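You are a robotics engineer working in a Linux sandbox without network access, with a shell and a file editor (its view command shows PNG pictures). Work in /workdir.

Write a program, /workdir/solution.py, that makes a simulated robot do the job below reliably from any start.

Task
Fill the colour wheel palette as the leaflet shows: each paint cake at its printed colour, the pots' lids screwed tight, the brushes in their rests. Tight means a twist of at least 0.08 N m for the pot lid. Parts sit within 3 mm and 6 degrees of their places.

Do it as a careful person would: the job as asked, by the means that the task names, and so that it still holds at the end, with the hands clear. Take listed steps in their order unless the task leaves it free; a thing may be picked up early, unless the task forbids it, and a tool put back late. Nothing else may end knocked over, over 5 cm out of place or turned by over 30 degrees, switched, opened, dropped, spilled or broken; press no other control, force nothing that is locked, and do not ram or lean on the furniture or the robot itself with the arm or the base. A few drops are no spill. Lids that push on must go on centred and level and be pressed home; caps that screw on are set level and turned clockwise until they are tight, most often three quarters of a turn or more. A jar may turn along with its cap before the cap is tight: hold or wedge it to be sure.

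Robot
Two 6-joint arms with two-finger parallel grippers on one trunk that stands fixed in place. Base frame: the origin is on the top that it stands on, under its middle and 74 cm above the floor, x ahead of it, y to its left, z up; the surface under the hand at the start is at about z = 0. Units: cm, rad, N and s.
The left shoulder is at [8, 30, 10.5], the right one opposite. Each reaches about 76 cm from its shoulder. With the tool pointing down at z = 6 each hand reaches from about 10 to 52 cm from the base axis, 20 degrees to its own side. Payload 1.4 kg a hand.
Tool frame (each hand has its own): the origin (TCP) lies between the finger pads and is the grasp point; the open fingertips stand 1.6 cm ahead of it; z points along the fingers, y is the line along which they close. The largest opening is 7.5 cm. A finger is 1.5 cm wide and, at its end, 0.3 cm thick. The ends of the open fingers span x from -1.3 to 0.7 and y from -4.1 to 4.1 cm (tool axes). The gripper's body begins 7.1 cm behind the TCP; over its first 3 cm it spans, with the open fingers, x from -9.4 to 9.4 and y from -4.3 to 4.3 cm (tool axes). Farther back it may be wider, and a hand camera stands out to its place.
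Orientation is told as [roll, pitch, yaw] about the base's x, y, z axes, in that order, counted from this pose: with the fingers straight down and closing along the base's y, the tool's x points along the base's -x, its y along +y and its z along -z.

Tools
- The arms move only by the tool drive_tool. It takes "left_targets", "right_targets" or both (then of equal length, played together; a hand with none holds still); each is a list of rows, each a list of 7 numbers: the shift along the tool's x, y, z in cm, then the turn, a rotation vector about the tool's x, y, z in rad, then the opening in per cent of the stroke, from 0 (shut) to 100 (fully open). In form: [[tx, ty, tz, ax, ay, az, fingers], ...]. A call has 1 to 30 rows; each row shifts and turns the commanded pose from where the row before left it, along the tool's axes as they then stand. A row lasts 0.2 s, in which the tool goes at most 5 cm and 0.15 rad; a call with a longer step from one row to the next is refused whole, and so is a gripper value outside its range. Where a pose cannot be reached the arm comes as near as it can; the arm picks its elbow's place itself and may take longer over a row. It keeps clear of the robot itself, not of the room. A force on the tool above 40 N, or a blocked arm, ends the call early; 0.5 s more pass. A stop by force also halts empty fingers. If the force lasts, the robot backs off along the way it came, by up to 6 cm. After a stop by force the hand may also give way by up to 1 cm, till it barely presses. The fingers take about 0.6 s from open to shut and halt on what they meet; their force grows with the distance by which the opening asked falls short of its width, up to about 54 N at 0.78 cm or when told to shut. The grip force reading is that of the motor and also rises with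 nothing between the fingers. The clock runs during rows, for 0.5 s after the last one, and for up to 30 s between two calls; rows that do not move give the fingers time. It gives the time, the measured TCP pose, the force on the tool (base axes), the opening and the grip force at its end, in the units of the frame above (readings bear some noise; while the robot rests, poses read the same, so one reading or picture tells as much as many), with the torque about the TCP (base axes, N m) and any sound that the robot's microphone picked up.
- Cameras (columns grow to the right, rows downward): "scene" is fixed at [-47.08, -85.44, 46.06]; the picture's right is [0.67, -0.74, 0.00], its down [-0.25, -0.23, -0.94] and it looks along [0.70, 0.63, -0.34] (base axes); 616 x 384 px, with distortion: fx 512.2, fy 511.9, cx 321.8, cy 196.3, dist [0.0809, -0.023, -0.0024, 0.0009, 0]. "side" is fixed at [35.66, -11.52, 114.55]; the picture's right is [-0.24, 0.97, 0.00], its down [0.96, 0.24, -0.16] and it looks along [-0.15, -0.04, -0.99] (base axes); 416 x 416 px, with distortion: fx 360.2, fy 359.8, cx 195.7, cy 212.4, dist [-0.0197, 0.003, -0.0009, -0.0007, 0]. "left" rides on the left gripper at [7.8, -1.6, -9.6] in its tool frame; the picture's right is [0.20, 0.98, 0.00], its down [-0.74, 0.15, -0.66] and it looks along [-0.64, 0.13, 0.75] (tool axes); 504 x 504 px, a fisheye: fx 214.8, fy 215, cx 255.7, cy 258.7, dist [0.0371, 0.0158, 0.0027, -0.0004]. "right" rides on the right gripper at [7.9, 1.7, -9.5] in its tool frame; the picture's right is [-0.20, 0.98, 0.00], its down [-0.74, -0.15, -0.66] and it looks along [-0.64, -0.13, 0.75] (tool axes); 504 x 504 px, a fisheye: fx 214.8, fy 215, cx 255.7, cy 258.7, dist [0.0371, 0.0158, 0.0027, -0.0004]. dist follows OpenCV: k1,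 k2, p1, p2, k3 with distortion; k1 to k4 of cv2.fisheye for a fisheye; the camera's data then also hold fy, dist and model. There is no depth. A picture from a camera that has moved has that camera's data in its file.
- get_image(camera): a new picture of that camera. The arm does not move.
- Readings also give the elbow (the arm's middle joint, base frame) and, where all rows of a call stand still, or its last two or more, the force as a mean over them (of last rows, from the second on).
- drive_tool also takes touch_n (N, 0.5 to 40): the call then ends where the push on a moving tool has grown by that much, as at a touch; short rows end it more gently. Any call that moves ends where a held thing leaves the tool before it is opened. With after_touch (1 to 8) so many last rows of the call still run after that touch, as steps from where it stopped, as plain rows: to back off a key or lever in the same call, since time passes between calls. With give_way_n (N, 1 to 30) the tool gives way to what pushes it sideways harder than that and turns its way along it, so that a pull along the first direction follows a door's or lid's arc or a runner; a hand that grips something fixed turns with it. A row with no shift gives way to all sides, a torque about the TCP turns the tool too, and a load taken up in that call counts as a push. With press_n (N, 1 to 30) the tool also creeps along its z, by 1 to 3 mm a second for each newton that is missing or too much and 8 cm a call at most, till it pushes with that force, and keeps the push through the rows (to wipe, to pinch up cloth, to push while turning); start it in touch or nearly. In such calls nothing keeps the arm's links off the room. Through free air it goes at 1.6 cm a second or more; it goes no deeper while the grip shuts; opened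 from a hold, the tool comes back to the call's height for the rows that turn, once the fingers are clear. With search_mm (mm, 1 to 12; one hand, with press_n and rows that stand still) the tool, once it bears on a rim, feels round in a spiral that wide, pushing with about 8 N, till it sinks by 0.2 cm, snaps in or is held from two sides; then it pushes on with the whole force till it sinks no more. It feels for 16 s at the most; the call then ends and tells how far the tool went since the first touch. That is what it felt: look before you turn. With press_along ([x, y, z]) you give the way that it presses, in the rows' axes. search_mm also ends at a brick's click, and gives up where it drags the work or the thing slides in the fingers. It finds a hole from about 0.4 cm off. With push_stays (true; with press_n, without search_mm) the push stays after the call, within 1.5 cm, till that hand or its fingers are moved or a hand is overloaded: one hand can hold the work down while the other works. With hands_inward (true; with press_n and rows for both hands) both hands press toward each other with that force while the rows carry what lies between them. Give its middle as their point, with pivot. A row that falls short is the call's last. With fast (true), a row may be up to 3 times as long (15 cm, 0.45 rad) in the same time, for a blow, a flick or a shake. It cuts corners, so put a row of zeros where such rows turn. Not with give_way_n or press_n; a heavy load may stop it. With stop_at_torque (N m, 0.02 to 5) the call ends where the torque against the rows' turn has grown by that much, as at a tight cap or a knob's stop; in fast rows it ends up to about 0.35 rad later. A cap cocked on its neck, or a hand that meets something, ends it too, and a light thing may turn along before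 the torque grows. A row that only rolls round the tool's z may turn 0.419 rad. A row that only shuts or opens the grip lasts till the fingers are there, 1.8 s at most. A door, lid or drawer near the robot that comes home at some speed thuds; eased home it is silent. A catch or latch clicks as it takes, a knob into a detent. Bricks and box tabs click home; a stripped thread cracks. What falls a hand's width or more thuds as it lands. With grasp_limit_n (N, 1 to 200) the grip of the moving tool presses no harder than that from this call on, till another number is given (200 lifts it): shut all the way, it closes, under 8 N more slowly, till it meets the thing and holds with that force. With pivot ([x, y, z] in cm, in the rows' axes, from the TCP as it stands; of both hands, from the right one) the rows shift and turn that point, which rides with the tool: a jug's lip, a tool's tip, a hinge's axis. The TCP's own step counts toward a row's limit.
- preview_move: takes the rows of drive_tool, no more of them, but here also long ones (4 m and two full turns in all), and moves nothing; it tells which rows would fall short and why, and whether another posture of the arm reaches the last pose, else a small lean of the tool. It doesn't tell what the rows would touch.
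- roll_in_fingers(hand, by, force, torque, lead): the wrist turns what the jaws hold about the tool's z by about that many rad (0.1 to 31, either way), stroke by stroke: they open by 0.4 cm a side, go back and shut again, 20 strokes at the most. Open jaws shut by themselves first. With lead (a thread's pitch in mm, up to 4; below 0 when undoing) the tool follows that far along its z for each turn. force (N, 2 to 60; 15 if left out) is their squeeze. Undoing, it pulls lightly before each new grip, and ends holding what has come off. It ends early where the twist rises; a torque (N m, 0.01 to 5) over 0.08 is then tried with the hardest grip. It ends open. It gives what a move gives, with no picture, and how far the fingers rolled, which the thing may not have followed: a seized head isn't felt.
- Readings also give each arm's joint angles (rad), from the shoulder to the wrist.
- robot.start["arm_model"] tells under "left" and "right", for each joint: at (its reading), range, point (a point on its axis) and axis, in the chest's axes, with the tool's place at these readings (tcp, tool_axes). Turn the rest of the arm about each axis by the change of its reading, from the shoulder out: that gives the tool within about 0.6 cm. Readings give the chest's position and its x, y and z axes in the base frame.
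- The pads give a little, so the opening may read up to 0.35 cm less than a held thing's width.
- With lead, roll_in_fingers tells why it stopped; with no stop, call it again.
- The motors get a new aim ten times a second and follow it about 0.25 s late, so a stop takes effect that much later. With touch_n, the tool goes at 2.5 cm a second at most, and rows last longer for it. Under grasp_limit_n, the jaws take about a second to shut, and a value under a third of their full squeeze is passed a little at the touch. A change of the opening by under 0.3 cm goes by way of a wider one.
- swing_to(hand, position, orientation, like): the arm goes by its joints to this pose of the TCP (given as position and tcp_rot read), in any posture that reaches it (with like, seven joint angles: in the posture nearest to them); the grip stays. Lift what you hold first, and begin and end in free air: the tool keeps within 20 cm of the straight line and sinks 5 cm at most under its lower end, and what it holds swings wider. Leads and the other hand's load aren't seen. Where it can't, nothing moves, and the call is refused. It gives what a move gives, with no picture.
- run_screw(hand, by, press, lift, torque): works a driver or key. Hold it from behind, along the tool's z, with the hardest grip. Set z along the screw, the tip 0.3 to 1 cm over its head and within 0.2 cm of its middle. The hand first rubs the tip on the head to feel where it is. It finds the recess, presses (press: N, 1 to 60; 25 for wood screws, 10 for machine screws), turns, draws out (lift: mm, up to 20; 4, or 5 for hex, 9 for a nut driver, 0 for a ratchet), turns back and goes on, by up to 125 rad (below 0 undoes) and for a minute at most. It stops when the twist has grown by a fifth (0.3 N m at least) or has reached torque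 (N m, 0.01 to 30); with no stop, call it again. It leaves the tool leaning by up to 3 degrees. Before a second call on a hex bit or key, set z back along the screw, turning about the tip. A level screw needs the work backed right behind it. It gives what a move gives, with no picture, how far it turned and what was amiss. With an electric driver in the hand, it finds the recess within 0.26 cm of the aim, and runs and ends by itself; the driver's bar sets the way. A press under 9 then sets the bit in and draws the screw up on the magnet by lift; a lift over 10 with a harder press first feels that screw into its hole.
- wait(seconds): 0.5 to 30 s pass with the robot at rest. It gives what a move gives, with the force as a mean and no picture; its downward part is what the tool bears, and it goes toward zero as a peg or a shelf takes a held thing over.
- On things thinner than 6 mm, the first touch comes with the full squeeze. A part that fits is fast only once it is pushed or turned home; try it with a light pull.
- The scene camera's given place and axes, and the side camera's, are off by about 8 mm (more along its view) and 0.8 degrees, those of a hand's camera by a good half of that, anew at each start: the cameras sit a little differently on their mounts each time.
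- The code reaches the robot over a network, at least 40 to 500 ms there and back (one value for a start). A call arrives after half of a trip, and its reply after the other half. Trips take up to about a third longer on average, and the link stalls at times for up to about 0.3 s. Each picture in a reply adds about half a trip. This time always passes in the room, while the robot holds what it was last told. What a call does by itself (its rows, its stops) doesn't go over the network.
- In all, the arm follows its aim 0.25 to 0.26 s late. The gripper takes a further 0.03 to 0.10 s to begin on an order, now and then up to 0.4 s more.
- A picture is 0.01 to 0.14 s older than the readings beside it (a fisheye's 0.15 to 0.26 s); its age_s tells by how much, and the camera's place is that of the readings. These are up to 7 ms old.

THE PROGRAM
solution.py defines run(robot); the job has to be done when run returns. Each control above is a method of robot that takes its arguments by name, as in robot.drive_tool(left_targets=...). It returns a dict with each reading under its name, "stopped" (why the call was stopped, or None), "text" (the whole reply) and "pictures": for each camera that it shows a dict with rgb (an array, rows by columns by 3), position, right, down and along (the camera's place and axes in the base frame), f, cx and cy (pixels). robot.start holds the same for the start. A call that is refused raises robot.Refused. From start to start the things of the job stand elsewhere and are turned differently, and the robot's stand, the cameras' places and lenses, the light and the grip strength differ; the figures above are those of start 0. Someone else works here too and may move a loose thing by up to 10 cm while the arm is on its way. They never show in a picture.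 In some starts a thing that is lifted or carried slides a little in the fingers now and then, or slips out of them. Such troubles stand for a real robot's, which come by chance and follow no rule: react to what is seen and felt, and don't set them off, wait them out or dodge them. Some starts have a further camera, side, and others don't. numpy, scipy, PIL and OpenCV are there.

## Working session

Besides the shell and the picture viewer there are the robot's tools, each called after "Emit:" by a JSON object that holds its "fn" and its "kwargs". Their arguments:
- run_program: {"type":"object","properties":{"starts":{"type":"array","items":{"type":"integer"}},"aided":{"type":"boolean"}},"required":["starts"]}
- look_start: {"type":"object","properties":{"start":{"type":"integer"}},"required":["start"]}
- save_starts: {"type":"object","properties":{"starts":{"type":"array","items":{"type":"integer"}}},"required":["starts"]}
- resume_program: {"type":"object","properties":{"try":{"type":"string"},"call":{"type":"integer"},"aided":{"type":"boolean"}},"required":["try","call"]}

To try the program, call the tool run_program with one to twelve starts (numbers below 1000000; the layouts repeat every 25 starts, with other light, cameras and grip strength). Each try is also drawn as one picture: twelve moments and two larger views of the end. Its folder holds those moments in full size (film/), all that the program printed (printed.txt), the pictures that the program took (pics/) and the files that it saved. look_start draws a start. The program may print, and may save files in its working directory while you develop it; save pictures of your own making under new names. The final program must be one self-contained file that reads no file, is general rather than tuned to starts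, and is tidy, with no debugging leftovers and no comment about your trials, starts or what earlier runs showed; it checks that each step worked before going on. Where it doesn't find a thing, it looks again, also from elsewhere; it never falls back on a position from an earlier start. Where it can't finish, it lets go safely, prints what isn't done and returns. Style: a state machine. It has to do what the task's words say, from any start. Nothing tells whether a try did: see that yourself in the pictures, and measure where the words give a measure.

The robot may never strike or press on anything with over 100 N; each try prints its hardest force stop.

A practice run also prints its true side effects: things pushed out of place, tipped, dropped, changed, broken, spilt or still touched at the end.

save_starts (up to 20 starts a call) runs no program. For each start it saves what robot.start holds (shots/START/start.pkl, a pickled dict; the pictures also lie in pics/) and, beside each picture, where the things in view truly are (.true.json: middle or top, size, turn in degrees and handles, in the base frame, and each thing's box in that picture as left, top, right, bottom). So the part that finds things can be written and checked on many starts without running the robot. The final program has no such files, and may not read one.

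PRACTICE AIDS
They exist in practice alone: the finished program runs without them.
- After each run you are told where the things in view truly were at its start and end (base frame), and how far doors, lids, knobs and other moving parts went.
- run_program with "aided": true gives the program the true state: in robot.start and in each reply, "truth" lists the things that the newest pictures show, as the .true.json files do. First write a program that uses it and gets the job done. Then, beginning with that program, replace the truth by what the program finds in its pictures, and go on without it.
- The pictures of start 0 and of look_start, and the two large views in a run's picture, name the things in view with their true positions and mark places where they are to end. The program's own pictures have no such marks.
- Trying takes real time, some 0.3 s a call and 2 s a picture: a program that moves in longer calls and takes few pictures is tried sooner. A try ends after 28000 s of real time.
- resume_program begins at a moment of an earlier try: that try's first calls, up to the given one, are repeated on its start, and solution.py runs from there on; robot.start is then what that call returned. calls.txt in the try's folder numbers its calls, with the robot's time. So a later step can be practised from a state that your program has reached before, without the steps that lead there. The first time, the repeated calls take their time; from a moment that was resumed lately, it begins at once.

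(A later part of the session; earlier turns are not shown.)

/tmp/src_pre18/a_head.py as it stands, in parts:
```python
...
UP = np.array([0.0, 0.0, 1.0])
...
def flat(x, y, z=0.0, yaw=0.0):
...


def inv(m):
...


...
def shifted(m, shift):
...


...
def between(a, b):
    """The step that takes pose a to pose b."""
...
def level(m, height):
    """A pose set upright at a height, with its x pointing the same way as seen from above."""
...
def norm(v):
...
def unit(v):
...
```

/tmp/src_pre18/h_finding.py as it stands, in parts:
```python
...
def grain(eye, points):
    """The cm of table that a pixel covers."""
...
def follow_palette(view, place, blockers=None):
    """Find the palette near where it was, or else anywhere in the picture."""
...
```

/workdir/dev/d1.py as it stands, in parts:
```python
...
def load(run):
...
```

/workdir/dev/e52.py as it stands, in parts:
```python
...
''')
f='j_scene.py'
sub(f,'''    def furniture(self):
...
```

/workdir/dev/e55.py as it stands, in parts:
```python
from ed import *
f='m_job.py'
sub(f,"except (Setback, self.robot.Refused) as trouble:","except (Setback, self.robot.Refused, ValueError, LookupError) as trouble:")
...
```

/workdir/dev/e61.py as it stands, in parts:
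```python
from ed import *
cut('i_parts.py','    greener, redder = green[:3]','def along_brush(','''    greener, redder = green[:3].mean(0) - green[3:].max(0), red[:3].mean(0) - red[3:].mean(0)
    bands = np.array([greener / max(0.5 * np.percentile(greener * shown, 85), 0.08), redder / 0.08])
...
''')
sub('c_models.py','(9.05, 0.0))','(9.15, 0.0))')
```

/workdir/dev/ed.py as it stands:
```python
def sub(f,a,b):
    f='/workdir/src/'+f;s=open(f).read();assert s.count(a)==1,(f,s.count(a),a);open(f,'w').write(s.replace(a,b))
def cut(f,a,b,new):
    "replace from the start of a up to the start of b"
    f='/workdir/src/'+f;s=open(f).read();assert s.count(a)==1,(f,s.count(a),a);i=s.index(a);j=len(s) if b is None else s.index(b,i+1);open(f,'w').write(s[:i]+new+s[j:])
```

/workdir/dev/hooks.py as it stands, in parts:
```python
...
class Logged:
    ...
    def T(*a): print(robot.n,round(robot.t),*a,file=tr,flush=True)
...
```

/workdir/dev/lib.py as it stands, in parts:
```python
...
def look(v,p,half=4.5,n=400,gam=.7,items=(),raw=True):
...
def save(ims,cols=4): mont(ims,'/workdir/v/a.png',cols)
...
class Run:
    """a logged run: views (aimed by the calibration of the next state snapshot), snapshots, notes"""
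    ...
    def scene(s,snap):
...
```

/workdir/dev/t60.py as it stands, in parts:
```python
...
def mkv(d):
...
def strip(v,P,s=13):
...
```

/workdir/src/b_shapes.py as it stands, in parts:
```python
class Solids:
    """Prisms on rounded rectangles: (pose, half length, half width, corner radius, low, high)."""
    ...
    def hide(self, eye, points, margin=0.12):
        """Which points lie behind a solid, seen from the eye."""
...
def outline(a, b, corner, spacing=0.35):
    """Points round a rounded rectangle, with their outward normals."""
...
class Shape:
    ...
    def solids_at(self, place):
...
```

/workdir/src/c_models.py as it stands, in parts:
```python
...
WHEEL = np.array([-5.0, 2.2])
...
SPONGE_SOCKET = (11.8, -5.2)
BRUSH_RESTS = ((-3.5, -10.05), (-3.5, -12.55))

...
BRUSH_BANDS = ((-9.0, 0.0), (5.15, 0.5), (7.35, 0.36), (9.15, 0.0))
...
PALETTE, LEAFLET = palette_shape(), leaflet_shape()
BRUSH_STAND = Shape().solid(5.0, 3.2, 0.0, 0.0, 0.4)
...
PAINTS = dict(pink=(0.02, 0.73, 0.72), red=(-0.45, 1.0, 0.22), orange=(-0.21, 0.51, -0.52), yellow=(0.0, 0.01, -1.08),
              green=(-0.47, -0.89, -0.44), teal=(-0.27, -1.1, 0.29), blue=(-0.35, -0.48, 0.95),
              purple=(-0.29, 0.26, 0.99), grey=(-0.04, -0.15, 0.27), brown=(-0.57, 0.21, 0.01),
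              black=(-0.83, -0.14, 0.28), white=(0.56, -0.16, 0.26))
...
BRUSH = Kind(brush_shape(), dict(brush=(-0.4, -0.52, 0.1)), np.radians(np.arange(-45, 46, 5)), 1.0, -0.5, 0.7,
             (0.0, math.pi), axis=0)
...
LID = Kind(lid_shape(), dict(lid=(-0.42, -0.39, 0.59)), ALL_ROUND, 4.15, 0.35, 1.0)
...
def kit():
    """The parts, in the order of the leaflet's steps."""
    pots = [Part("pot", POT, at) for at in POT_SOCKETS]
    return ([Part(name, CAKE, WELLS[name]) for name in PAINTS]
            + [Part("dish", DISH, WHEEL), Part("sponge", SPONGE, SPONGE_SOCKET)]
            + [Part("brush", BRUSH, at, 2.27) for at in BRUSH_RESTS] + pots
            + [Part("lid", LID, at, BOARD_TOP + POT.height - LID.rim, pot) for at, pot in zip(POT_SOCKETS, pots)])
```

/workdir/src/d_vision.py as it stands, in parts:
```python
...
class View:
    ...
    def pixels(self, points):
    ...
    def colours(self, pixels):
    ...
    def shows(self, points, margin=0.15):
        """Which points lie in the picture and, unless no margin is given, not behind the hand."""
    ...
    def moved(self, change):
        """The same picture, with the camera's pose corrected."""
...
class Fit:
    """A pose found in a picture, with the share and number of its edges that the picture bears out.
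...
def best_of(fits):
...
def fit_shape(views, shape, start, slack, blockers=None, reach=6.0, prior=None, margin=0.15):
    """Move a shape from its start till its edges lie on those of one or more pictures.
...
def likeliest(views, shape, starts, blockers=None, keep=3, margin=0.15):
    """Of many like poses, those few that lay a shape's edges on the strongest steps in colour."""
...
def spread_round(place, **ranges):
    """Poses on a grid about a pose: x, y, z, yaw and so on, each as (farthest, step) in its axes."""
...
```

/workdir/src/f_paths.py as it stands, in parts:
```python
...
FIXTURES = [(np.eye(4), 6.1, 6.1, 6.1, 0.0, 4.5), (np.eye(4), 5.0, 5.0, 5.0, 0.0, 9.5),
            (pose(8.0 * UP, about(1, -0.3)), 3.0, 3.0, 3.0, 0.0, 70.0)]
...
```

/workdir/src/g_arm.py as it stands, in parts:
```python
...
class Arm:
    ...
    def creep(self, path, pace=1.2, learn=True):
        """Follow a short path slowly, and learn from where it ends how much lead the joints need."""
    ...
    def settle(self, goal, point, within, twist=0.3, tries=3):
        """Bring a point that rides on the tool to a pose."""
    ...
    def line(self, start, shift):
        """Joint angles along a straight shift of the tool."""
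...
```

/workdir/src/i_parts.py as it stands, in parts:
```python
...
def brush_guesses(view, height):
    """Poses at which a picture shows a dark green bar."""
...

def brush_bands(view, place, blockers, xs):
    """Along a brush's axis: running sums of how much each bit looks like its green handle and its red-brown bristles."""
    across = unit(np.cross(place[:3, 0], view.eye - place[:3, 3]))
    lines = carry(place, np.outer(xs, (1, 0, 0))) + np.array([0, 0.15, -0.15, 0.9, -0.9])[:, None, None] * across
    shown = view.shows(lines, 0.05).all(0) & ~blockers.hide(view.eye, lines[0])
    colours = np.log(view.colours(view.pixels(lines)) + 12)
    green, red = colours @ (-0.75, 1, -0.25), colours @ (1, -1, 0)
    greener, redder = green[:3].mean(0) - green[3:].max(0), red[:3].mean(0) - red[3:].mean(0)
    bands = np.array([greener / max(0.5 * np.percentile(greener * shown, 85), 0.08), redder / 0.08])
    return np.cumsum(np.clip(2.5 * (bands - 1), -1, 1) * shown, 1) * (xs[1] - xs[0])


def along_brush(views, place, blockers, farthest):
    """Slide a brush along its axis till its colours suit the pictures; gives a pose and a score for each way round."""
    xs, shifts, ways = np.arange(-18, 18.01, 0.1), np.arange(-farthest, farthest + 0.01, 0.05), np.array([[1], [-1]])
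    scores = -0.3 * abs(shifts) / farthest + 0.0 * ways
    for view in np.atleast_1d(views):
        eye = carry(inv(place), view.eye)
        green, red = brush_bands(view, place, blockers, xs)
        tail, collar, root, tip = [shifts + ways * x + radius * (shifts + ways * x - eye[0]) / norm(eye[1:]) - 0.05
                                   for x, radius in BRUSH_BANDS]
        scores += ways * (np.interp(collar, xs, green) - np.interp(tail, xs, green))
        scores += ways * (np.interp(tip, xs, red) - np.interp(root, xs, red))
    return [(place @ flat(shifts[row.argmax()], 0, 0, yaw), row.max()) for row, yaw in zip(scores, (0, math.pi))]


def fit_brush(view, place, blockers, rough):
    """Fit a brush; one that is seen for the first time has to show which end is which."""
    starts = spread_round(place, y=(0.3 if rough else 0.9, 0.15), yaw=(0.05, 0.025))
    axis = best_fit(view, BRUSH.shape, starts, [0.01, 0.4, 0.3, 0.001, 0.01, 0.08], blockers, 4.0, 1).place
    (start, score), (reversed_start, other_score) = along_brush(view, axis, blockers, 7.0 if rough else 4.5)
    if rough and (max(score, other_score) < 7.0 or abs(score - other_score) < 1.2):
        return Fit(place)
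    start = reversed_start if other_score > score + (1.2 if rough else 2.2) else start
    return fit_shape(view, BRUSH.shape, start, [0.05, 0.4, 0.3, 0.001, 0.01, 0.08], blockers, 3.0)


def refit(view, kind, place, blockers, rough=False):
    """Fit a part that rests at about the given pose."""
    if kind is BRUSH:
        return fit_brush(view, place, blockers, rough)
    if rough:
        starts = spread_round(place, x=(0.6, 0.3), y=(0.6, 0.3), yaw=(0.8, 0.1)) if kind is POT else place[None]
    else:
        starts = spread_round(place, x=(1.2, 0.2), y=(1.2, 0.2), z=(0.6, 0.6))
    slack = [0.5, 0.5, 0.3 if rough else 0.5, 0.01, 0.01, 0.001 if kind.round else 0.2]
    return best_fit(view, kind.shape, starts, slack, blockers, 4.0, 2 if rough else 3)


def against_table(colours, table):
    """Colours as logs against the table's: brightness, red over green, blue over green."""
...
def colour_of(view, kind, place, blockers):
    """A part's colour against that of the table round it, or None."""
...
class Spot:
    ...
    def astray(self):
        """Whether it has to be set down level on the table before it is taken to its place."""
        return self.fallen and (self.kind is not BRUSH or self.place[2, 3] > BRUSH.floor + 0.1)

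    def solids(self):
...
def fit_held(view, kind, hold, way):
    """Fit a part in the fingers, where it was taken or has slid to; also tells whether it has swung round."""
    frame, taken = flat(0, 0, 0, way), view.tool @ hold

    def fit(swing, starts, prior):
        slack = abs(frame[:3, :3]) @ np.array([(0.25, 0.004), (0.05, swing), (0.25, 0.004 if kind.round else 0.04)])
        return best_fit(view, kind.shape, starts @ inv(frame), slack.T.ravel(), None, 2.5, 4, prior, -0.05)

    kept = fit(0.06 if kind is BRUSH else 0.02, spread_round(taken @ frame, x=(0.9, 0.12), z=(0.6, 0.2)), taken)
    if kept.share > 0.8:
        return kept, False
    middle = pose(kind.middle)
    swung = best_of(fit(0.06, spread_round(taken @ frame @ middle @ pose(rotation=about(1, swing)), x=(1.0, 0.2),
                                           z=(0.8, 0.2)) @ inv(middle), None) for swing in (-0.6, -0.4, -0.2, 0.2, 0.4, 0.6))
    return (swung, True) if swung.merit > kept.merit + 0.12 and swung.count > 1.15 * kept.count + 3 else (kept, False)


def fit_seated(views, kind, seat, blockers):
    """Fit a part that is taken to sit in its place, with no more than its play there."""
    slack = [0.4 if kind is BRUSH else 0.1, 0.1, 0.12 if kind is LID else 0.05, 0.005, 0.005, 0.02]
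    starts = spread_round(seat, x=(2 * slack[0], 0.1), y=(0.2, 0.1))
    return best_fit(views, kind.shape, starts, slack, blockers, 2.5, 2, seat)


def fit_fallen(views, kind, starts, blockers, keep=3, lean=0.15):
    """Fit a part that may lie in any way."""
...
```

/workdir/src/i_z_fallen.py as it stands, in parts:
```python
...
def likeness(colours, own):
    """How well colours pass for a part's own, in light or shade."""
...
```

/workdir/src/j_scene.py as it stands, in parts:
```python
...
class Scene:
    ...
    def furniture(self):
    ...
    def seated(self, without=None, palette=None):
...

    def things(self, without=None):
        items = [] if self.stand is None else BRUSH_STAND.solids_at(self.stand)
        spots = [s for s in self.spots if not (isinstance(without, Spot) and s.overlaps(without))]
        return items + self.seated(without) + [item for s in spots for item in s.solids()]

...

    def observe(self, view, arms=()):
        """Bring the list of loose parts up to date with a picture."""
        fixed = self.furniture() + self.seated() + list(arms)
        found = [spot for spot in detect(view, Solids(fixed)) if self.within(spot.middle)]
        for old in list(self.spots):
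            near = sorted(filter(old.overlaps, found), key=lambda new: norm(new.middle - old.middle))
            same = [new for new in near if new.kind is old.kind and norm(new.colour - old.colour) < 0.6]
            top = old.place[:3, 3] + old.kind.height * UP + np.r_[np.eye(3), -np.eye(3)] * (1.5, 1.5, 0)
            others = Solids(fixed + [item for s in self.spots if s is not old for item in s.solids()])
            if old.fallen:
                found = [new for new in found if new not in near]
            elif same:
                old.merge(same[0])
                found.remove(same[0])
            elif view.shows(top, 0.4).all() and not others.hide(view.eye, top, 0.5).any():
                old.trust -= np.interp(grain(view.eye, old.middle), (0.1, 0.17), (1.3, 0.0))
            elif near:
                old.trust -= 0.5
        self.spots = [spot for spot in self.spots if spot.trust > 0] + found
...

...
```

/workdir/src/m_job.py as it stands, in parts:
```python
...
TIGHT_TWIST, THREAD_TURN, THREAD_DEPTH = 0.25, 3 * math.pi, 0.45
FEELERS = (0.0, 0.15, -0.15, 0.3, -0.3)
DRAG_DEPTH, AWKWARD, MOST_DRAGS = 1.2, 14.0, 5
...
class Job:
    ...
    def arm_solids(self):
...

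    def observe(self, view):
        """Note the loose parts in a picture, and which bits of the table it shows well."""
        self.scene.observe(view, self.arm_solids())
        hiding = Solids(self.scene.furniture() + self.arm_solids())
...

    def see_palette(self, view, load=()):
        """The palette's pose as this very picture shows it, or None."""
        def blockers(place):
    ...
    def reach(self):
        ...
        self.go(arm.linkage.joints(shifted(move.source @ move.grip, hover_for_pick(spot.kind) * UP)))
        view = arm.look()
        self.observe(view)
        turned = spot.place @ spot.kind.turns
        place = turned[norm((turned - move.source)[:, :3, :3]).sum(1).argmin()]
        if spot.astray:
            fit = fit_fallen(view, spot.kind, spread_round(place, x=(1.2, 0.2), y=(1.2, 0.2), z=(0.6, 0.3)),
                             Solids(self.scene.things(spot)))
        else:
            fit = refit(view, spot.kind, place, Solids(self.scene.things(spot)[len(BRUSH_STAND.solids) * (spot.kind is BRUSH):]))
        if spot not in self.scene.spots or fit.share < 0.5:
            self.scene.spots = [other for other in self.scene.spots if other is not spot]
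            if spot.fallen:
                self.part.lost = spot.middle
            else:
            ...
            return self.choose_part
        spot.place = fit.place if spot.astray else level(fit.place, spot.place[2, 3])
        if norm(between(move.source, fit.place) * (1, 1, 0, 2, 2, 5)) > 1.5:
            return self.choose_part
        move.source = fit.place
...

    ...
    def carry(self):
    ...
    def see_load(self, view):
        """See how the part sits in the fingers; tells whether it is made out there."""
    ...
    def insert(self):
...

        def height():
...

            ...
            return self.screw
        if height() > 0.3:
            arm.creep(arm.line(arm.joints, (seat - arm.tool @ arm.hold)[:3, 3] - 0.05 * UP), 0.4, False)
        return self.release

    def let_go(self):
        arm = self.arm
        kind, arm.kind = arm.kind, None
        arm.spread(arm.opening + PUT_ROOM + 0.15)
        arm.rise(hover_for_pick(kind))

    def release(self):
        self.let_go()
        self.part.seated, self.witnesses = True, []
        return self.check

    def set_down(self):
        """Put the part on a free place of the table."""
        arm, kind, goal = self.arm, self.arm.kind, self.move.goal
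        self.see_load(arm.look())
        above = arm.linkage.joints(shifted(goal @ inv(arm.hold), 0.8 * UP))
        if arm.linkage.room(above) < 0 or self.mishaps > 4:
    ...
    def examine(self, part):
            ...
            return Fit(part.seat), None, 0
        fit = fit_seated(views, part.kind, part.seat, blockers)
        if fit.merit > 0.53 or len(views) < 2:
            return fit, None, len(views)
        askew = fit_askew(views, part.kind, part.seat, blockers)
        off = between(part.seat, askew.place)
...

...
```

View /workdir/v/a.png

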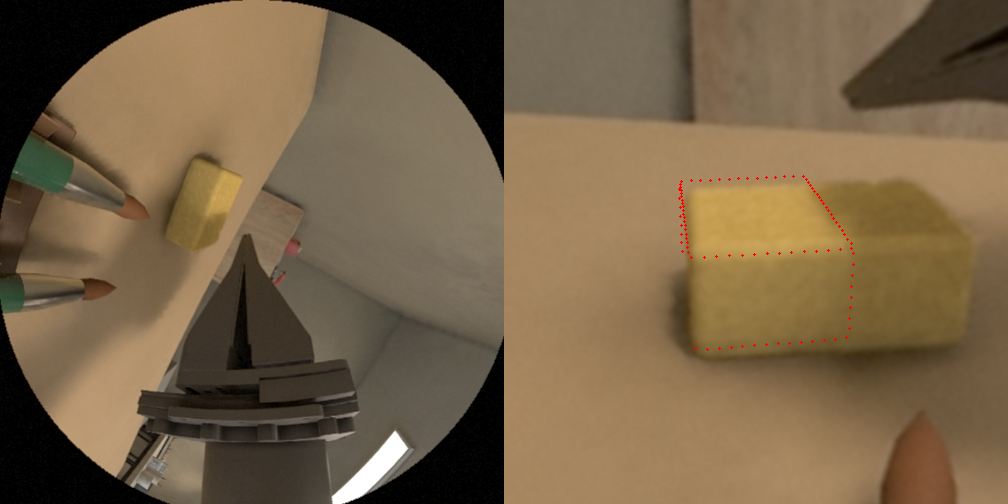

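```bash
cd /workdir/dev && cat > e62.py <<'E'
from ed import *
# brush fit: choose among axes by colour
cut('i_parts.py','def fit_brush(','def refit(','''def fit_brush(view, place, blockers, rough):
    """Fit a brush; one that is seen for the first time has to show which end is which."""
    slack, found = [0.03, 0.4, 0.3, 0.001, 0.01, 0.08], []
    starts = spread_round(place, y=(0.3 if rough else 0.9, 0.15), yaw=(0.05, 0.025))
    for start in likeliest(view, BRUSH.shape, starts, blockers, 1 if rough else 3):
        axis = fit_shape(view, BRUSH.shape, start, slack, blockers, 4.0).place
        found.append(along_brush(view, axis, blockers, 7.0 if rough else 4.5))
    start, score, lead = max(found, key=lambda item: item[1])
    if score < (6.0 if rough else 3.0) or rough and lead < 0.8:
        return Fit(place)
    return fit_shape(view, BRUSH.shape, start, slack, blockers, 3.0)


''')
cut('i_parts.py','def along_brush(','def fit_brush(','''def along_brush(views, place, blockers, farthest, loyalty=0.0):
    """Slide a brush along its axis, either way round, till its colours suit the pictures.

    Gives its pose, its score and its lead over the other way round; loyalty is the start that the given way has.
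    """
    xs, shifts, ways = np.arange(-18, 18.01, 0.1), np.arange(-farthest, farthest + 0.01, 0.05), np.array([[1], [-1]])
    scores = -0.3 * abs(shifts) / farthest - loyalty * (ways < 0)
    for view in np.atleast_1d(views):
        eye = carry(inv(place), view.eye)
        green, red = brush_bands(view, place, blockers, xs)
        tail, collar, root, tip = [shifts + ways * x + radius * (shifts + ways * x - eye[0]) / norm(eye[1:]) - 0.05
                                   for x, radius in BRUSH_BANDS]
        scores += ways * (np.interp(collar, xs, green) - np.interp(tail, xs, green))
        scores += ways * (np.interp(tip, xs, red) - np.interp(root, xs, red))
    way, shift = np.unravel_index(scores.argmax(), scores.shape)
    return place @ flat(shifts[shift], 0, 0, way * math.pi), scores.max(), np.ptp(scores.max(1))


''')
sub('i_parts.py','along_brush(view, axis, blockers, 7.0 if rough else 4.5))','along_brush(view, axis, blockers, *((7.0, 0.0) if rough else (4.5, 1.3))))')
sub('i_parts.py','''    shown = view.shows(lines, 0.05).all(0) & ~blockers.hide(view.eye, lines[0])
''','''    shown = view.shows(lines, 0.05).all(0)
    if blockers is not None:
        shown &= ~blockers.hide(view.eye, lines[0])
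''')
sub('i_parts.py','''        return self.fallen and (self.kind is not BRUSH or self.place[2, 3] > BRUSH.floor + 0.1)
''','''        lies_level = self.kind is BRUSH and min(abs(self.place[2, 3] - z) for z in (BRUSH.floor, REST_HEIGHT)) < 0.01
        return self.fallen and not lies_level
''')
sub('c_models.py','BRUSH_RESTS = ((-3.5, -10.05), (-3.5, -12.55))','BRUSH_RESTS, REST_HEIGHT = ((-3.5, -10.05), (-3.5, -12.55)), 2.27')
sub('c_models.py','BRUSH, at, 2.27)','BRUSH, at, REST_HEIGHT)')
sub('i_parts.py','''    kept = fit(0.06 if kind is BRUSH else 0.02, spread_round(taken @ frame, x=(0.9, 0.12), z=(0.6, 0.2)), taken)
''','''    kept = fit(0.06 if kind is BRUSH else 0.02, spread_round(taken @ frame, x=(0.9, 0.12), z=(0.6, 0.2)), taken)
    if kind is BRUSH and kept.share > 0.45:
        place, score, _ = along_brush(view, kept.place, None, 4.5, 1.5)
        kept.place = place if score > 2.0 else kept.place
''')
sub('i_parts.py','''    slack = [0.4 if kind is BRUSH else 0.1, 0.1, 0.12 if kind is LID else 0.05, 0.005, 0.005, 0.02]
    starts = spread_round(seat, x=(2 * slack[0], 0.1), y=(0.2, 0.1))
''','''    slack = [0.03 if kind is BRUSH else 0.1, 0.1, 0.12 if kind is LID else 0.05, 0.005, 0.005, 0.02]
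    if kind is BRUSH:
        seat, score, _ = along_brush(views, seat, blockers, 4.5, 1.3)
        if score < 2.0 * len(views):
            return Fit(seat)
    starts = spread_round(seat, x=(2 * slack[0], 0.2 if kind is BRUSH else 0.1), y=(0.2, 0.1))
''')
# a known target is spared
sub('j_scene.py','''    def observe(self, view, arms=()):
        """Bring the list of loose parts up to date with a picture."""''','''    def observe(self, view, arms=(), settled=None):
        """Bring the list of loose parts up to date with a picture; one of them may be settled already."""''')
sub('j_scene.py','if old.fallen:','if old.fallen or old is settled:')
sub('m_job.py','''    def observe(self, view):
        """Note the loose parts in a picture, and which bits of the table it shows well."""
        self.scene.observe(view, self.arm_solids())''','''    def observe(self, view, settled=None):
        """Note the loose parts in a picture, and which bits of the table it shows well."""
        self.scene.observe(view, self.arm_solids(), settled)''')
cut('m_job.py','''        view = arm.look()
        self.observe(view)
        turned''','''        if spot not in self.scene.spots or fit.share < 0.5:''','''        view = arm.look()
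        others = Solids(self.scene.things(spot, stand=spot.kind is not BRUSH))
        if spot.astray:
            starts = spread_round(move.source, x=(1.2, 0.2), y=(1.2, 0.2), z=(0.6, 0.3))
            fit = fit_fallen(view, spot.kind, starts, others)
        else:
            fit = refit(view, spot.kind, move.source, others)
        colour = colour_of(view, spot.kind, fit.place, Solids(self.scene.furniture()))
        settled = fit.share > 0.62 and (colour is None or likeness(colour, spot.kind.colours[self.part.name]) > 0.2)
        self.observe(view, spot if settled else None)
        if not settled and not spot.fallen and spot in self.scene.spots and norm(spot.middle - was) > 0.8:
            return self.choose_part
''')
sub('m_job.py','''        view = arm.look()
        others = Solids(''','''        view, was = arm.look(), spot.middle
        others = Solids(''')
sub('j_scene.py','''    def things(self, without=None):
        items = [] if self.stand is None else BRUSH_STAND.solids_at(self.stand)''','''    def things(self, without=None, stand=True):
        items = BRUSH_STAND.solids_at(self.stand) if stand and self.stand is not None else []''')
sub('m_job.py','''        spot.place = fit.place if spot.astray else level(fit.place, spot.place[2, 3])
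''','''        spot.place = fit.place if spot.astray else level(fit.place, spot.place[2, 3])
        spot.coarse = min(spot.coarse, grain(view.eye, spot.middle))
''')
E
python e62.py; cat > t63.py <<'E'
from lib import *
from t60 import mkv,strip
L=pickle.load(open('brush3.pkl','rb'))
rev={('100',2),('103',2),('100',15),('103',15)}
def one(d):
    v=mkv(d);B=Solids(d.get('fixed',FIXTURES));P=d['P']@flat(0,0,0,math.pi*((d['run'][-3:],d['id']) in rev))
    if d['state']=='seated': f=fit_seated([v],BRUSH,d['P'],B)
    elif d['state']=='reach': f=fit_brush(v,P,B,False)
    else:
        g=[g for g in brush_guesses(v,1.5) if abs((inv(P)@g)[1,3])<1.2 and norm((inv(P)@g)[:3,3])<9]
        f=best_of([Fit(P)]+[fit_brush(v,x,B,True) for x in g])
    return d['state'] if d['state'] in('seated','reach') else 'far',f.share,f.merit,(inv(P)@f.place)[0,0]<0,(inv(P)@f.place)[0,3],d['run'][-3:],d['id'],d['n'],grain(v.eye,P[:3,3]),d.get('own')
from multiprocessing import Pool
res=Pool(2).map(one,L)
for st in('far','reach','seated'):
    S=[r for r in res if r[0]==st and r[8]<.15];G=[r for r in S if r[1]>.62];print(st,len(S),len(G),'flips',[r[5:8] for r in G if r[3]],'dx',np.percentile([r[4] for r in G],[0,5,50,95,100]))
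print([(r[5:8],round(r[1],2)) for r in res if r[0]=='reach' and r[9] and r[1]<.63])
print([(r[5:8],round(r[1],2),round(r[2],2)) for r in res if r[0]=='seated' and r[1]<.6])
F={}
for r in res:
    if r[0]=='far': F[r[5:7]]=F.get(r[5:7],0)+(r[1]>.62)
print(F)
E
python t63.py
```

```text
far 120 108 flips [] dx [-0.472 -0.332  0.335  1.232  1.872]
reach 87 83 flips [] dx [-0.404 -0.058  0.157  1.09   1.452]
seated 22 17 flips [] dx [-0.335 -0.316 -0.124  0.346  0.358]
[(('168', 1, 488), np.float64(0.49))]
[(('152', 14, 661), 0.0, 0.0), (('152', 14, 460), np.float64(0.58), np.float64(0.49)), (('156', 14, 603), 0.0, 0.0), (('156', 15, 603), 0.0, 0.0), (('168', 14, 801), 0.0, 0.0)]
{('100', 1): np.int64(3), ('100', 2): np.int64(3), ('101', 1): np.int64(3), ('101', 2): np.int64(3), ('102', 1): np.int64(3), ('102', 2): np.int64(3), ('102', 3): np.int64(3), ('103', 1): np.int64(3), ('103', 2): np.int64(2), ('104', 1): np.int64(2), ('107', 1): np.int64(3), ('107', 2): np.int64(3), ('108', 1): np.int64(3), ('108', 2): np.int64(3), ('111', 1): np.int64(1), ('119', 1): np.int64(3), ('119', 2): np.int64(2), ('120', 1): np.int64(3), ('120', 2): np.int64(3), ('112', 1): np.int64(1), ('114', 1): np.int64(1), ('114', 2): np.int64(0), ('116', 1): np.int64(10), ('116', 2): np.int64(8), ('117', 1): np.int64(1), ('117', 2): np.int64(4), ('121', 1): 0, ('121', 2): np.int64(2), ('123', 1): np.int64(3), ('123', 2): np.int64(3), ('131', 1): np.int64(2), ('131', 2): np.int64(3), ('136', 1): np.int64(1), ('136', 2): np.int64(2), ('150', 1): np.int64(1), ('151', 1): np.int64(2), ('152', 1): np.int64(2), ('152', 2): np.int64(2), ('156', 1): 0, ('156', 2): 0, ('161', 1): np.int64(3), ('162', 1): np.int64(3), ('162', 2): np.int64(3), ('165', 1): np.int64(1), ('165', 2): np.int64(1), ('166', 1): np.int64(1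), ('166', 2): np.int64(1), ('168', 1): np.int64(1), ('168', 2): np.int64(1), ('170', 1): np.int64(3)}
```

```bash
cd /workdir/dev && cat > t69.py <<'E'
from lib import *
from t60 import mkv,strip
L=pickle.load(open('brush3.pkl','rb'));ims=[]
for d in L:
    if (d['run'][-3:],d['id'],d['n']) in [('156',1,55),('156',2,55),('121',1,52),('114',2,61),('168',1,488),('131',1,49)]:
        v=mkv(d);B=Solids(d['fixed']);P=d['P']
        g=[g for g in brush_guesses(v,1.5) if abs((inv(P)@g)[1,3])<1.2 and norm((inv(P)@g)[:3,3])<9] if d['state']!='reach' else [P]
        for x in g:
            st=likeliest(v,BRUSH.shape,spread_round(x,y=(.3,.15),yaw=(.05,.025)),B,1)[0];ax=fit_shape(v,BRUSH.shape,st,[0.03, 0.4, 0.3, 0.001, 0.01, 0.08],B,4.).place
            p,s,l=along_brush(v,ax,B,7.);xs=np.arange(-12,12.01,.1);gr,rd=np.diff(brush_bands(v,p,B,xs),axis=1)*10
            ch=lambda a:''.join('+' if z>.5 else '-' if z<-.5 else ' ' if z==0 else '.' for z in a[::2])
            print(d['run'][-3:],d['id'],d['n'],'%.1f %.1f'%(s,l));print('  ',ch(gr));print('  ',ch(rd))
            ims.append(strip(v,p,26))
save(ims,2)
E
python t69.py
```

```text
114 2 61 13.1 1.5
   --------------..+++++++++++++++++++++++++++++++++++++++++++++++++++++++.+++++++++++                                     
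   -----------------------------------------------------------------------------------                                     
121 1 52 5.1 0.4
              --------------------------...-..+++++++++++++++++++++++++++++++++++++++++++.---------------------------------
              ----------------------------------------------------------------------------------------++++..---------------
131 1 49 11.2 0.7
            ---.++++++++......---.......+++++++++++++++++++++++++++++++++++++++++++++++++.------------------------------   
            -------------------------------------------------------------------------------------------.++++++.---------   
156 1 55 11.5 0.4
         -----.+.+....---.-....++++++++++++++++++++++++++++++++++++++++++++++++++++++....--------------------------------- 
         ---------------------------------------------------------------------------------------------+++++++------------- 
156 2 55 12.8 0.7
      ----------++++++..........+++++++++++++++++++++++++++++++++++++++++++++++++++++++++.---------------------------------
      -------------------------------------------------------------------------------------------------+++++++.------------
168 1 488 7.1 1.8
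                                                             ++++++++++++++++++++++++++.-----------------------------------
                                                             ---------------------------------------+++++++++--------------
```

View /workdir/v/a.png

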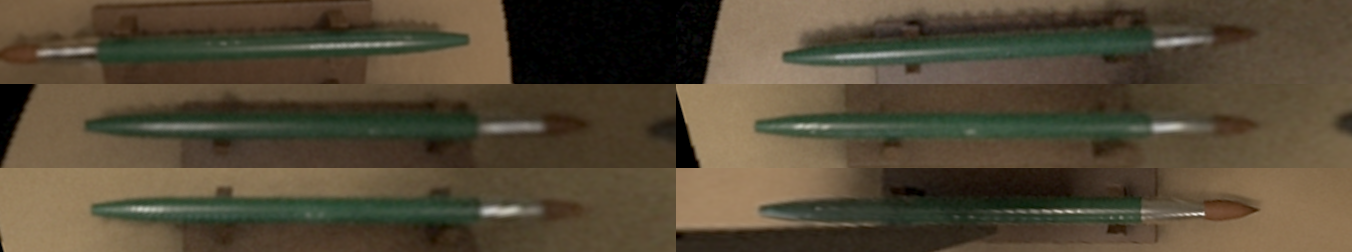

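```bash
cd /workdir/dev && cat > e63.py <<'E'
from ed import *
cut('i_parts.py','def brush_bands(','def along_brush(','''def brush_colours(view, places, blockers, xs, offsets):
    """For like poses of a brush: how green and how red some lines along its axis are, and which bits are in sight."""
    middle = places[len(places) // 2]
    across = unit(np.cross((1, 0, 0), carry(inv(middle), view.eye)))
    lines = np.outer(xs, (1, 0, 0)) + np.array(offsets)[:, None, None] * across
    shown = view.shows(carry(middle, lines), 0.05).all(0)
    if blockers is not None:
        shown &= ~blockers.hide(view.eye, carry(middle, lines[0]))
    colours = np.log(view.colours(view.pixels(np.array([carry(places, line) for line in lines]))) + 12)
    return colours @ (-0.75, 1, -0.25), colours @ (1, -1, 0), shown


def brush_bands(view, place, blockers, xs):
    """Along a brush: running sums of how much each bit looks like its green handle and its red-brown bristles."""
    green, red, shown = brush_colours(view, place[None], blockers, xs, (0.0, 0.15, -0.15, 0.9, -0.9))
    own, beside = green[:3, 0].mean(0), green[3:, 0].max(0)
    handle = np.median(np.r_[own[shown & (own > beside + 0.1)], beside.min()])
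    bands = np.array([(own - beside) / np.maximum(0.45 * (handle - beside), 0.06),
                      (red[:3, 0].mean(0) - red[3:, 0].mean(0)) / 0.07])
    return np.cumsum(np.clip(2.5 * (bands - 1), -1, 1) * shown, 1) * (xs[1] - xs[0])


''')
cut('i_parts.py','def fit_brush(','def refit(','''def fit_brush(view, place, blockers, rough):
    """Fit a brush; one that is seen for the first time has to show which end is which."""
    starts = spread_round(place, y=(0.4 if rough else 1.0, 0.1), yaw=(0.08, 0.01))
    green, _, shown = brush_colours(view, starts, blockers, np.arange(-12, 12.1, 0.4), (0.0, 0.3, -0.3, 0.75, -0.75))
    axis = starts[(np.clip(green[:3].mean(0) - green[3:].max(0) - 0.05, 0.0, 0.5) @ shown).argmax()]
    start, score, lead = along_brush(view, axis, blockers, *((7.0, 0.0) if rough else (4.5, 1.3)))
    if score < (6.0 if rough else 3.0) or rough and lead < 1.0:
        return Fit(place)
    return fit_shape(view, BRUSH.shape, start, [0.03, 0.4, 0.3, 0.001, 0.01, 0.08], blockers, 4.0)


''')
E
python e63.py; sed -i "s/v=mkv(d);B=Solids(d.get('fixed',FIXTURES));P=/v=mkv(d);B=Solids(d['fixed']) if 'fixed' in d else None;P=/" t63.py; python t63.py | sed 's/np.int64//g;s/np.float64//g'
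```

```text
far 120 114 flips [] dx [-0.538 -0.393  0.308  1.006  1.592]
reach 87 87 flips [] dx [-0.395 -0.133  0.193  1.252  2.102]
seated 22 21 flips [] dx [-0.344 -0.335 -0.087  0.335  0.343]
[]
[(('152', 14, 460), (0.58), (0.49))]
{('100', 1): (3), ('100', 2): (2), ('101', 1): (3), ('101', 2): (2), ('102', 1): (3), ('102', 2): (3), ('102', 3): (3), ('103', 1): (3), ('103', 2): (2), ('104', 1): (3), ('107', 1): (3), ('107', 2): (3), ('108', 1): (3), ('108', 2): (3), ('111', 1): (2), ('119', 1): (3), ('119', 2): (3), ('120', 1): (3), ('120', 2): (3), ('112', 1): (1), ('114', 1): (1), ('114', 2): (1), ('116', 1): (10), ('116', 2): (8), ('117', 1): (1), ('117', 2): (4), ('121', 1): (1), ('121', 2): (2), ('123', 1): (3), ('123', 2): (3), ('131', 1): (3), ('131', 2): (3), ('136', 1): (1), ('136', 2): (2), ('150', 1): (1), ('151', 1): (2), ('152', 1): (2), ('152', 2): (2), ('156', 1): (1), ('156', 2): (1), ('161', 1): (3), ('162', 1): (3), ('162', 2): (3), ('165', 1): (1), ('165', 2): (1), ('166', 1): (1), ('166', 2): (1), ('168', 1): (1), ('168', 2): (1), ('170', 1): (3)}
```

```bash
cd /workdir/dev && cat > e64.py <<'E'
from ed import *
sub('i_parts.py','''    return np.cumsum(np.clip(2.5 * (bands - 1), -1, 1) * shown, 1) * (xs[1] - xs[0])
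''','''    nearness = np.sqrt(norm(view.eye - place[:3, 3]) / norm(view.eye - carry(place, np.outer(xs, (1, 0, 0)))))
    return np.cumsum(np.clip(2.5 * (bands - 1), -1, 1) * shown * nearness, 1) * (xs[1] - xs[0])
''')
sub('m_job.py','''        if height() > 0.3:
            arm.creep(arm.line(arm.joints, (seat - arm.tool @ arm.hold)[:3, 3] - 0.05 * UP), 0.4, False)
        return self.release
''','''        if height() > 0.3:
            arm.creep(arm.line(arm.joints, (seat - arm.tool @ arm.hold)[:3, 3] - 0.05 * UP), 0.4, False)
        return self.centre if kind is BRUSH else self.release

    def centre(self):
        """Slide a brush along its rests till it lies midway on them."""
        arm = self.arm
        for attempt in range(6):
            view = arm.look()
            held = self.see_load(view)
            palette = self.see_palette(view, BRUSH.shape.solids_at(view.tool @ arm.hold))
            if palette is None or not held:
                break
            seat = palette @ self.part.seat @ self.move.turn
            off = between(seat, view.tool @ arm.hold)[0]
            if abs(off) < 0.08 + 0.02 * attempt or abs(off) > 1.5:
                break
            arm.settle(shifted(seat, 0.2 * UP), arm.hold, 0.06, 1.0, 2)
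        return self.release
''')
sub('m_job.py','''        fit = fit_seated(views, part.kind, part.seat, blockers)
''','''        fit = fit_seated(views, part.kind, part.seat, blockers)
        if part.kind is BRUSH and fit.share > 0.5 and norm(between(part.seat, fit.place)[[0, 5]]) > BRUSH_PLAY:
            return Fit(part.seat), Fit(level(fit.place, REST_HEIGHT)) if len(views) > 1 else None, len(views)
''')
sub('m_job.py','FEELERS = (0.0, 0.15, -0.15, 0.3, -0.3)','FEELERS, BRUSH_PLAY = (0.0, 0.15, -0.15, 0.3, -0.3), 0.24')
E
python e64.py;python t63.py | sed 's/np.int64//g;s/np.float64//g' | head -5; sed -n 70,90p ../src/a_head.py
cat > t70.py <<'E'
from lib import *
# seated verdicts on the inspection pictures: real parts, and places that are still empty
def one(d):
    try: R=Run(d.split('/')[-1])
    except Exception: return []
    out=[];ks=[k for k,v in enumerate(R.V) if v['state']['name'] in('inspect','check','seek')]
    groups={}
    for k in ks: groups.setdefault(R.V[k]['state']['n'],[]).append(k)
    groups=[g for g in groups.values() if len(g)>=2]
    for g in groups[-3:]:
        sc=R.scene(R.V[g[0]]['state']['snap']);W=[]
        for k in g[:5]:
            v=R.view(k);f=follow_palette(v,sc.palette,Solids(sc.seated()+FIXTURES))
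            if f: W.append(v.moved(inv(f.place)))
        tr=R.V[g[0]]['truth']
        for p in sc.parts[:14]:
            seat=p.seat[:3,3]+p.kind.height*UP;views=[v for v in W if v.shows(seat) and grain(v.eye,seat)<.16]
            if len(views)<2 or (not p.seated and any(norm(s.middle-carry(sc.palette,seat))<4 for s in sc.spots)) or p.lost is not None: continue
            B=Solids(sc.seated(p,np.eye(4))+PALETTE.solids);f=fit_seated(views,p.kind,p.seat,B)
            cols=[]
            for v in views:
                face=carry(f.place,np.concatenate([outline(r,r,r)[0] for r in(.4,.8,1.15)])+p.kind.height*UP);face=face[v.shows(face)&~B.hide(v.eye,face)]
                r=p.kind.width/2+1.0;ring=carry(p.seat,np.concatenate([outline(r,r,r)[0] for r in(r,r+.5)]))+.02*UP;ring=ring[v.shows(ring,.3)&~B.hide(v.eye,ring,.1)&(norm(ring[:,:2]-WHEEL)>5)]
                if len(face)>8 and len(ring)>5: cols.append(against_table(np.median(v.colours(v.pixels(face)),0),np.median(v.colours(v.pixels(ring)),0)))
            out.append((p.name,p.seated,f.share,f.merit,len(views),np.median(cols,0) if cols else np.full(3,np.nan),d[-3:]))
    return out
from multiprocessing import Pool
res=sum(Pool(2).map(one,sorted(glob.glob('/workdir/runs/01[79]_start*')),1),[]);pickle.dump(res,open('seated.pkl','wb'))
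for n in list(PAINTS)+['dish','sponge']:
    for s in(True,False):
        S=[r for r in res if r[0]==n and r[1]==s]
        if S: print(n,s,len(S),'share',np.percentile([r[2] for r in S],[0,10,50,90,100]).round(2),'merit',np.percentile([r[3] for r in S],[0,10,50,90,100]).round(2),'col',*np.nanpercentile([r[5] for r in S],[5,50,95],axis=0).T.round(2))
E
time python t70.py 2>&1 | grep -v Warn
```

```text
far 120 113 flips [] dx [-0.538 -0.395  0.306  0.972  1.592]
reach 87 87 flips [] dx [-0.395 -0.165  0.186  1.125  1.323]
seated 22 21 flips [] dx [-0.344 -0.335 -0.087  0.335  0.343]
[]
[]


def between(a, b):
    """The step that takes pose a to pose b."""
    m = inv(a) @ b
    return np.r_[m[:3, 3], turn_of(m[:3, :3])]


def yaw_of(m):
    return math.atan2(m[1, 0] - m[0, 1], m[0, 0] + m[1, 1])


def level(m, height):
    """A pose set upright at a height, with its x pointing the same way as seen from above."""
    return flat(*m[:2, 3], height, math.atan2(m[1, 0], m[0, 0]))


def tilt_of(m):
    return math.acos(np.clip(m[2, 2], -1.0, 1.0))


  return fnb._ureduce(a,
pink True 30 share [0.78 0.81 0.88 0.92 0.94] merit [0.66 0.71 0.75 0.8  0.83] col [-0.29 -0.25 -0.12] [0.77 0.85 0.87] [0.49 0.51 0.53]
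pink False 4 share [0.33 0.34 0.4  0.51 0.54] merit [0.2  0.21 0.24 0.33 0.36] col [-0.13 -0.05 -0.02] [-0.01 -0.    0.  ] [-0.    0.    0.01]
red True 26 share [0.62 0.74 0.8  0.86 0.89] merit [0.51 0.64 0.7  0.74 0.75] col [-0.77 -0.75 -0.67] [1.1  1.13 1.15] [-0.01  0.    0.01]
red False 3 share [0.32 0.34 0.43 0.57 0.6 ] merit [0.17 0.19 0.28 0.39 0.42] col [-0.19  0.    0.03] [-0.01  0.01  0.05] [-0.01 -0.    0.01]
orange True 18 share [0.82 0.84 0.88 0.93 0.95] merit [0.72 0.73 0.76 0.79 0.81] col [-0.51 -0.44 -0.39] [0.6  0.62 0.64] [-0.78 -0.74 -0.72]
orange False 4 share [0.35 0.39 0.47 0.55 0.57] merit [0.23 0.25 0.32 0.33 0.34] col [-0.01  0.05  0.1 ] [-0.01 -0.    0.  ] [0.   0.   0.01]
yellow True 21 share [0.86 0.88 0.92 0.97 0.97] merit [0.75 0.75 0.8  0.83 0.86] col [-0.37 -0.3  -0.21] [0.13 0.14 0.16] [-1.35 -1.3  -1.25]
yellow False 5 share [0.21 0.28 0.47 0.61 0.69] merit [0.14 0.19 0.29 0.37 0.39] col [-0.    0.03  0.16] [-0.01 -0.    0.01] [-0.    0.    0.01]
green True 23 share [0.66 0.69 0.77 0.81 0.92] merit [0.57 0.6  0.67 0.7  0.76] col [-0.75 -0.65 -0.56] [-0.77 -0.76 -0.75] [-0.67 -0.66 -0.63]
teal True 24 share [0.5  0.67 0.79 0.83 0.87] merit [0.37 0.58 0.66 0.71 0.73] col [-0.59 -0.53 -0.45] [-0.97 -0.96 -0.93] [0.07 0.08 0.09]
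teal False 4 share [0.36 0.39 0.49 0.58 0.6 ] merit [0.24 0.26 0.32 0.33 0.33] col [-0.13 -0.03 -0.01] [-0.02 -0.    0.  ] [0.   0.01 0.02]
blue True 31 share [0.49 0.59 0.73 0.85 0.91] merit [0.45 0.51 0.63 0.72 0.79] col [-0.72 -0.61 -0.53] [-0.37 -0.35 -0.34] [0.73 0.74 0.75]
blue False 2 share [0.46 0.47 0.48 0.49 0.49] merit [0.29 0.29 0.31 0.34 0.34] col [-0.17 -0.11 -0.06] [0.   0.01 0.02] [0.   0.02 0.03]
purple True 35 share [0.7  0.72 0.77 0.84 0.87] merit [0.59 0.61 0.67 0.74 0.77] col [-0.68 -0.59 -0.48] [0.38 0.39 0.41] [0.76 0.78 0.8 ]
purple False 5 share [0.24 0.32 0.48 0.53 0.54] merit [0.17 0.19 0.27 0.29 0.3 ] col [-0.09 -0.04  0.06] [-0.  0.  0.] [-0.    0.    0.02]
grey True 23 share [0.62 0.74 0.81 0.86 0.89] merit [0.53 0.57 0.65 0.71 0.73] col [-0.45 -0.32 -0.27] [-0.04 -0.03 -0.02] [0.06 0.07 0.08]
grey False 5 share [0.41 0.41 0.54 0.59 0.61] merit [0.28 0.28 0.28 0.37 0.37] col [-0.32 -0.15 -0.12] [-0.01 -0.    0.  ] [-0.    0.01  0.02]
brown True 19 share [0.66 0.71 0.8  0.86 0.87] merit [0.58 0.61 0.7  0.75 0.78] col [-0.93 -0.82 -0.75] [0.32 0.34 0.34] [-0.21 -0.2  -0.19]
brown False 7 share [0.23 0.23 0.38 0.48 0.51] merit [0.14 0.15 0.2  0.29 0.34] col [-0.21 -0.07 -0.04] [-0.    0.    0.01] [-0.    0.01  0.02]
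black True 17 share [0.68 0.72 0.75 0.79 0.85] merit [0.56 0.62 0.65 0.68 0.69] col [-1.17 -1.09 -1.06] [-0.02 -0.01  0.  ] [0.04 0.06 0.07]
white True 19 share [0.7  0.76 0.87 0.93 0.93] merit [0.57 0.6  0.77 0.79 0.81] col [0.17 0.26 0.32] [-0.03 -0.01 -0.01] [0.02 0.04 0.06]
dish True 22 share [0.6  0.71 0.77 0.83 0.88] merit [0.54 0.58 0.63 0.72 0.73] col [nan nan nan] [nan nan nan] [nan nan nan]
dish False 16 share [0.36 0.37 0.41 0.45 0.48] merit [0.17 0.21 0.26 0.28 0.32] col [nan nan nan] [nan nan nan] [nan nan nan]
sponge True 14 share [0.75 0.85 0.9  0.93 0.96] merit [0.68 0.76 0.76 0.81 0.82] col [-0.23 -0.13 -0.06] [0.13 0.14 0.16] [-0.65 -0.63 -0.57]
sponge False 6 share [0.26 0.35 0.53 0.63 0.64] merit [0.15 0.21 0.32 0.48 0.53] col [-0.13  0.03  0.1 ] [-0.01 -0.    0.  ] [-0.    0.01  0.01]
real	0m45.909s
user	1m7.364s
sys	0m2.638s
```

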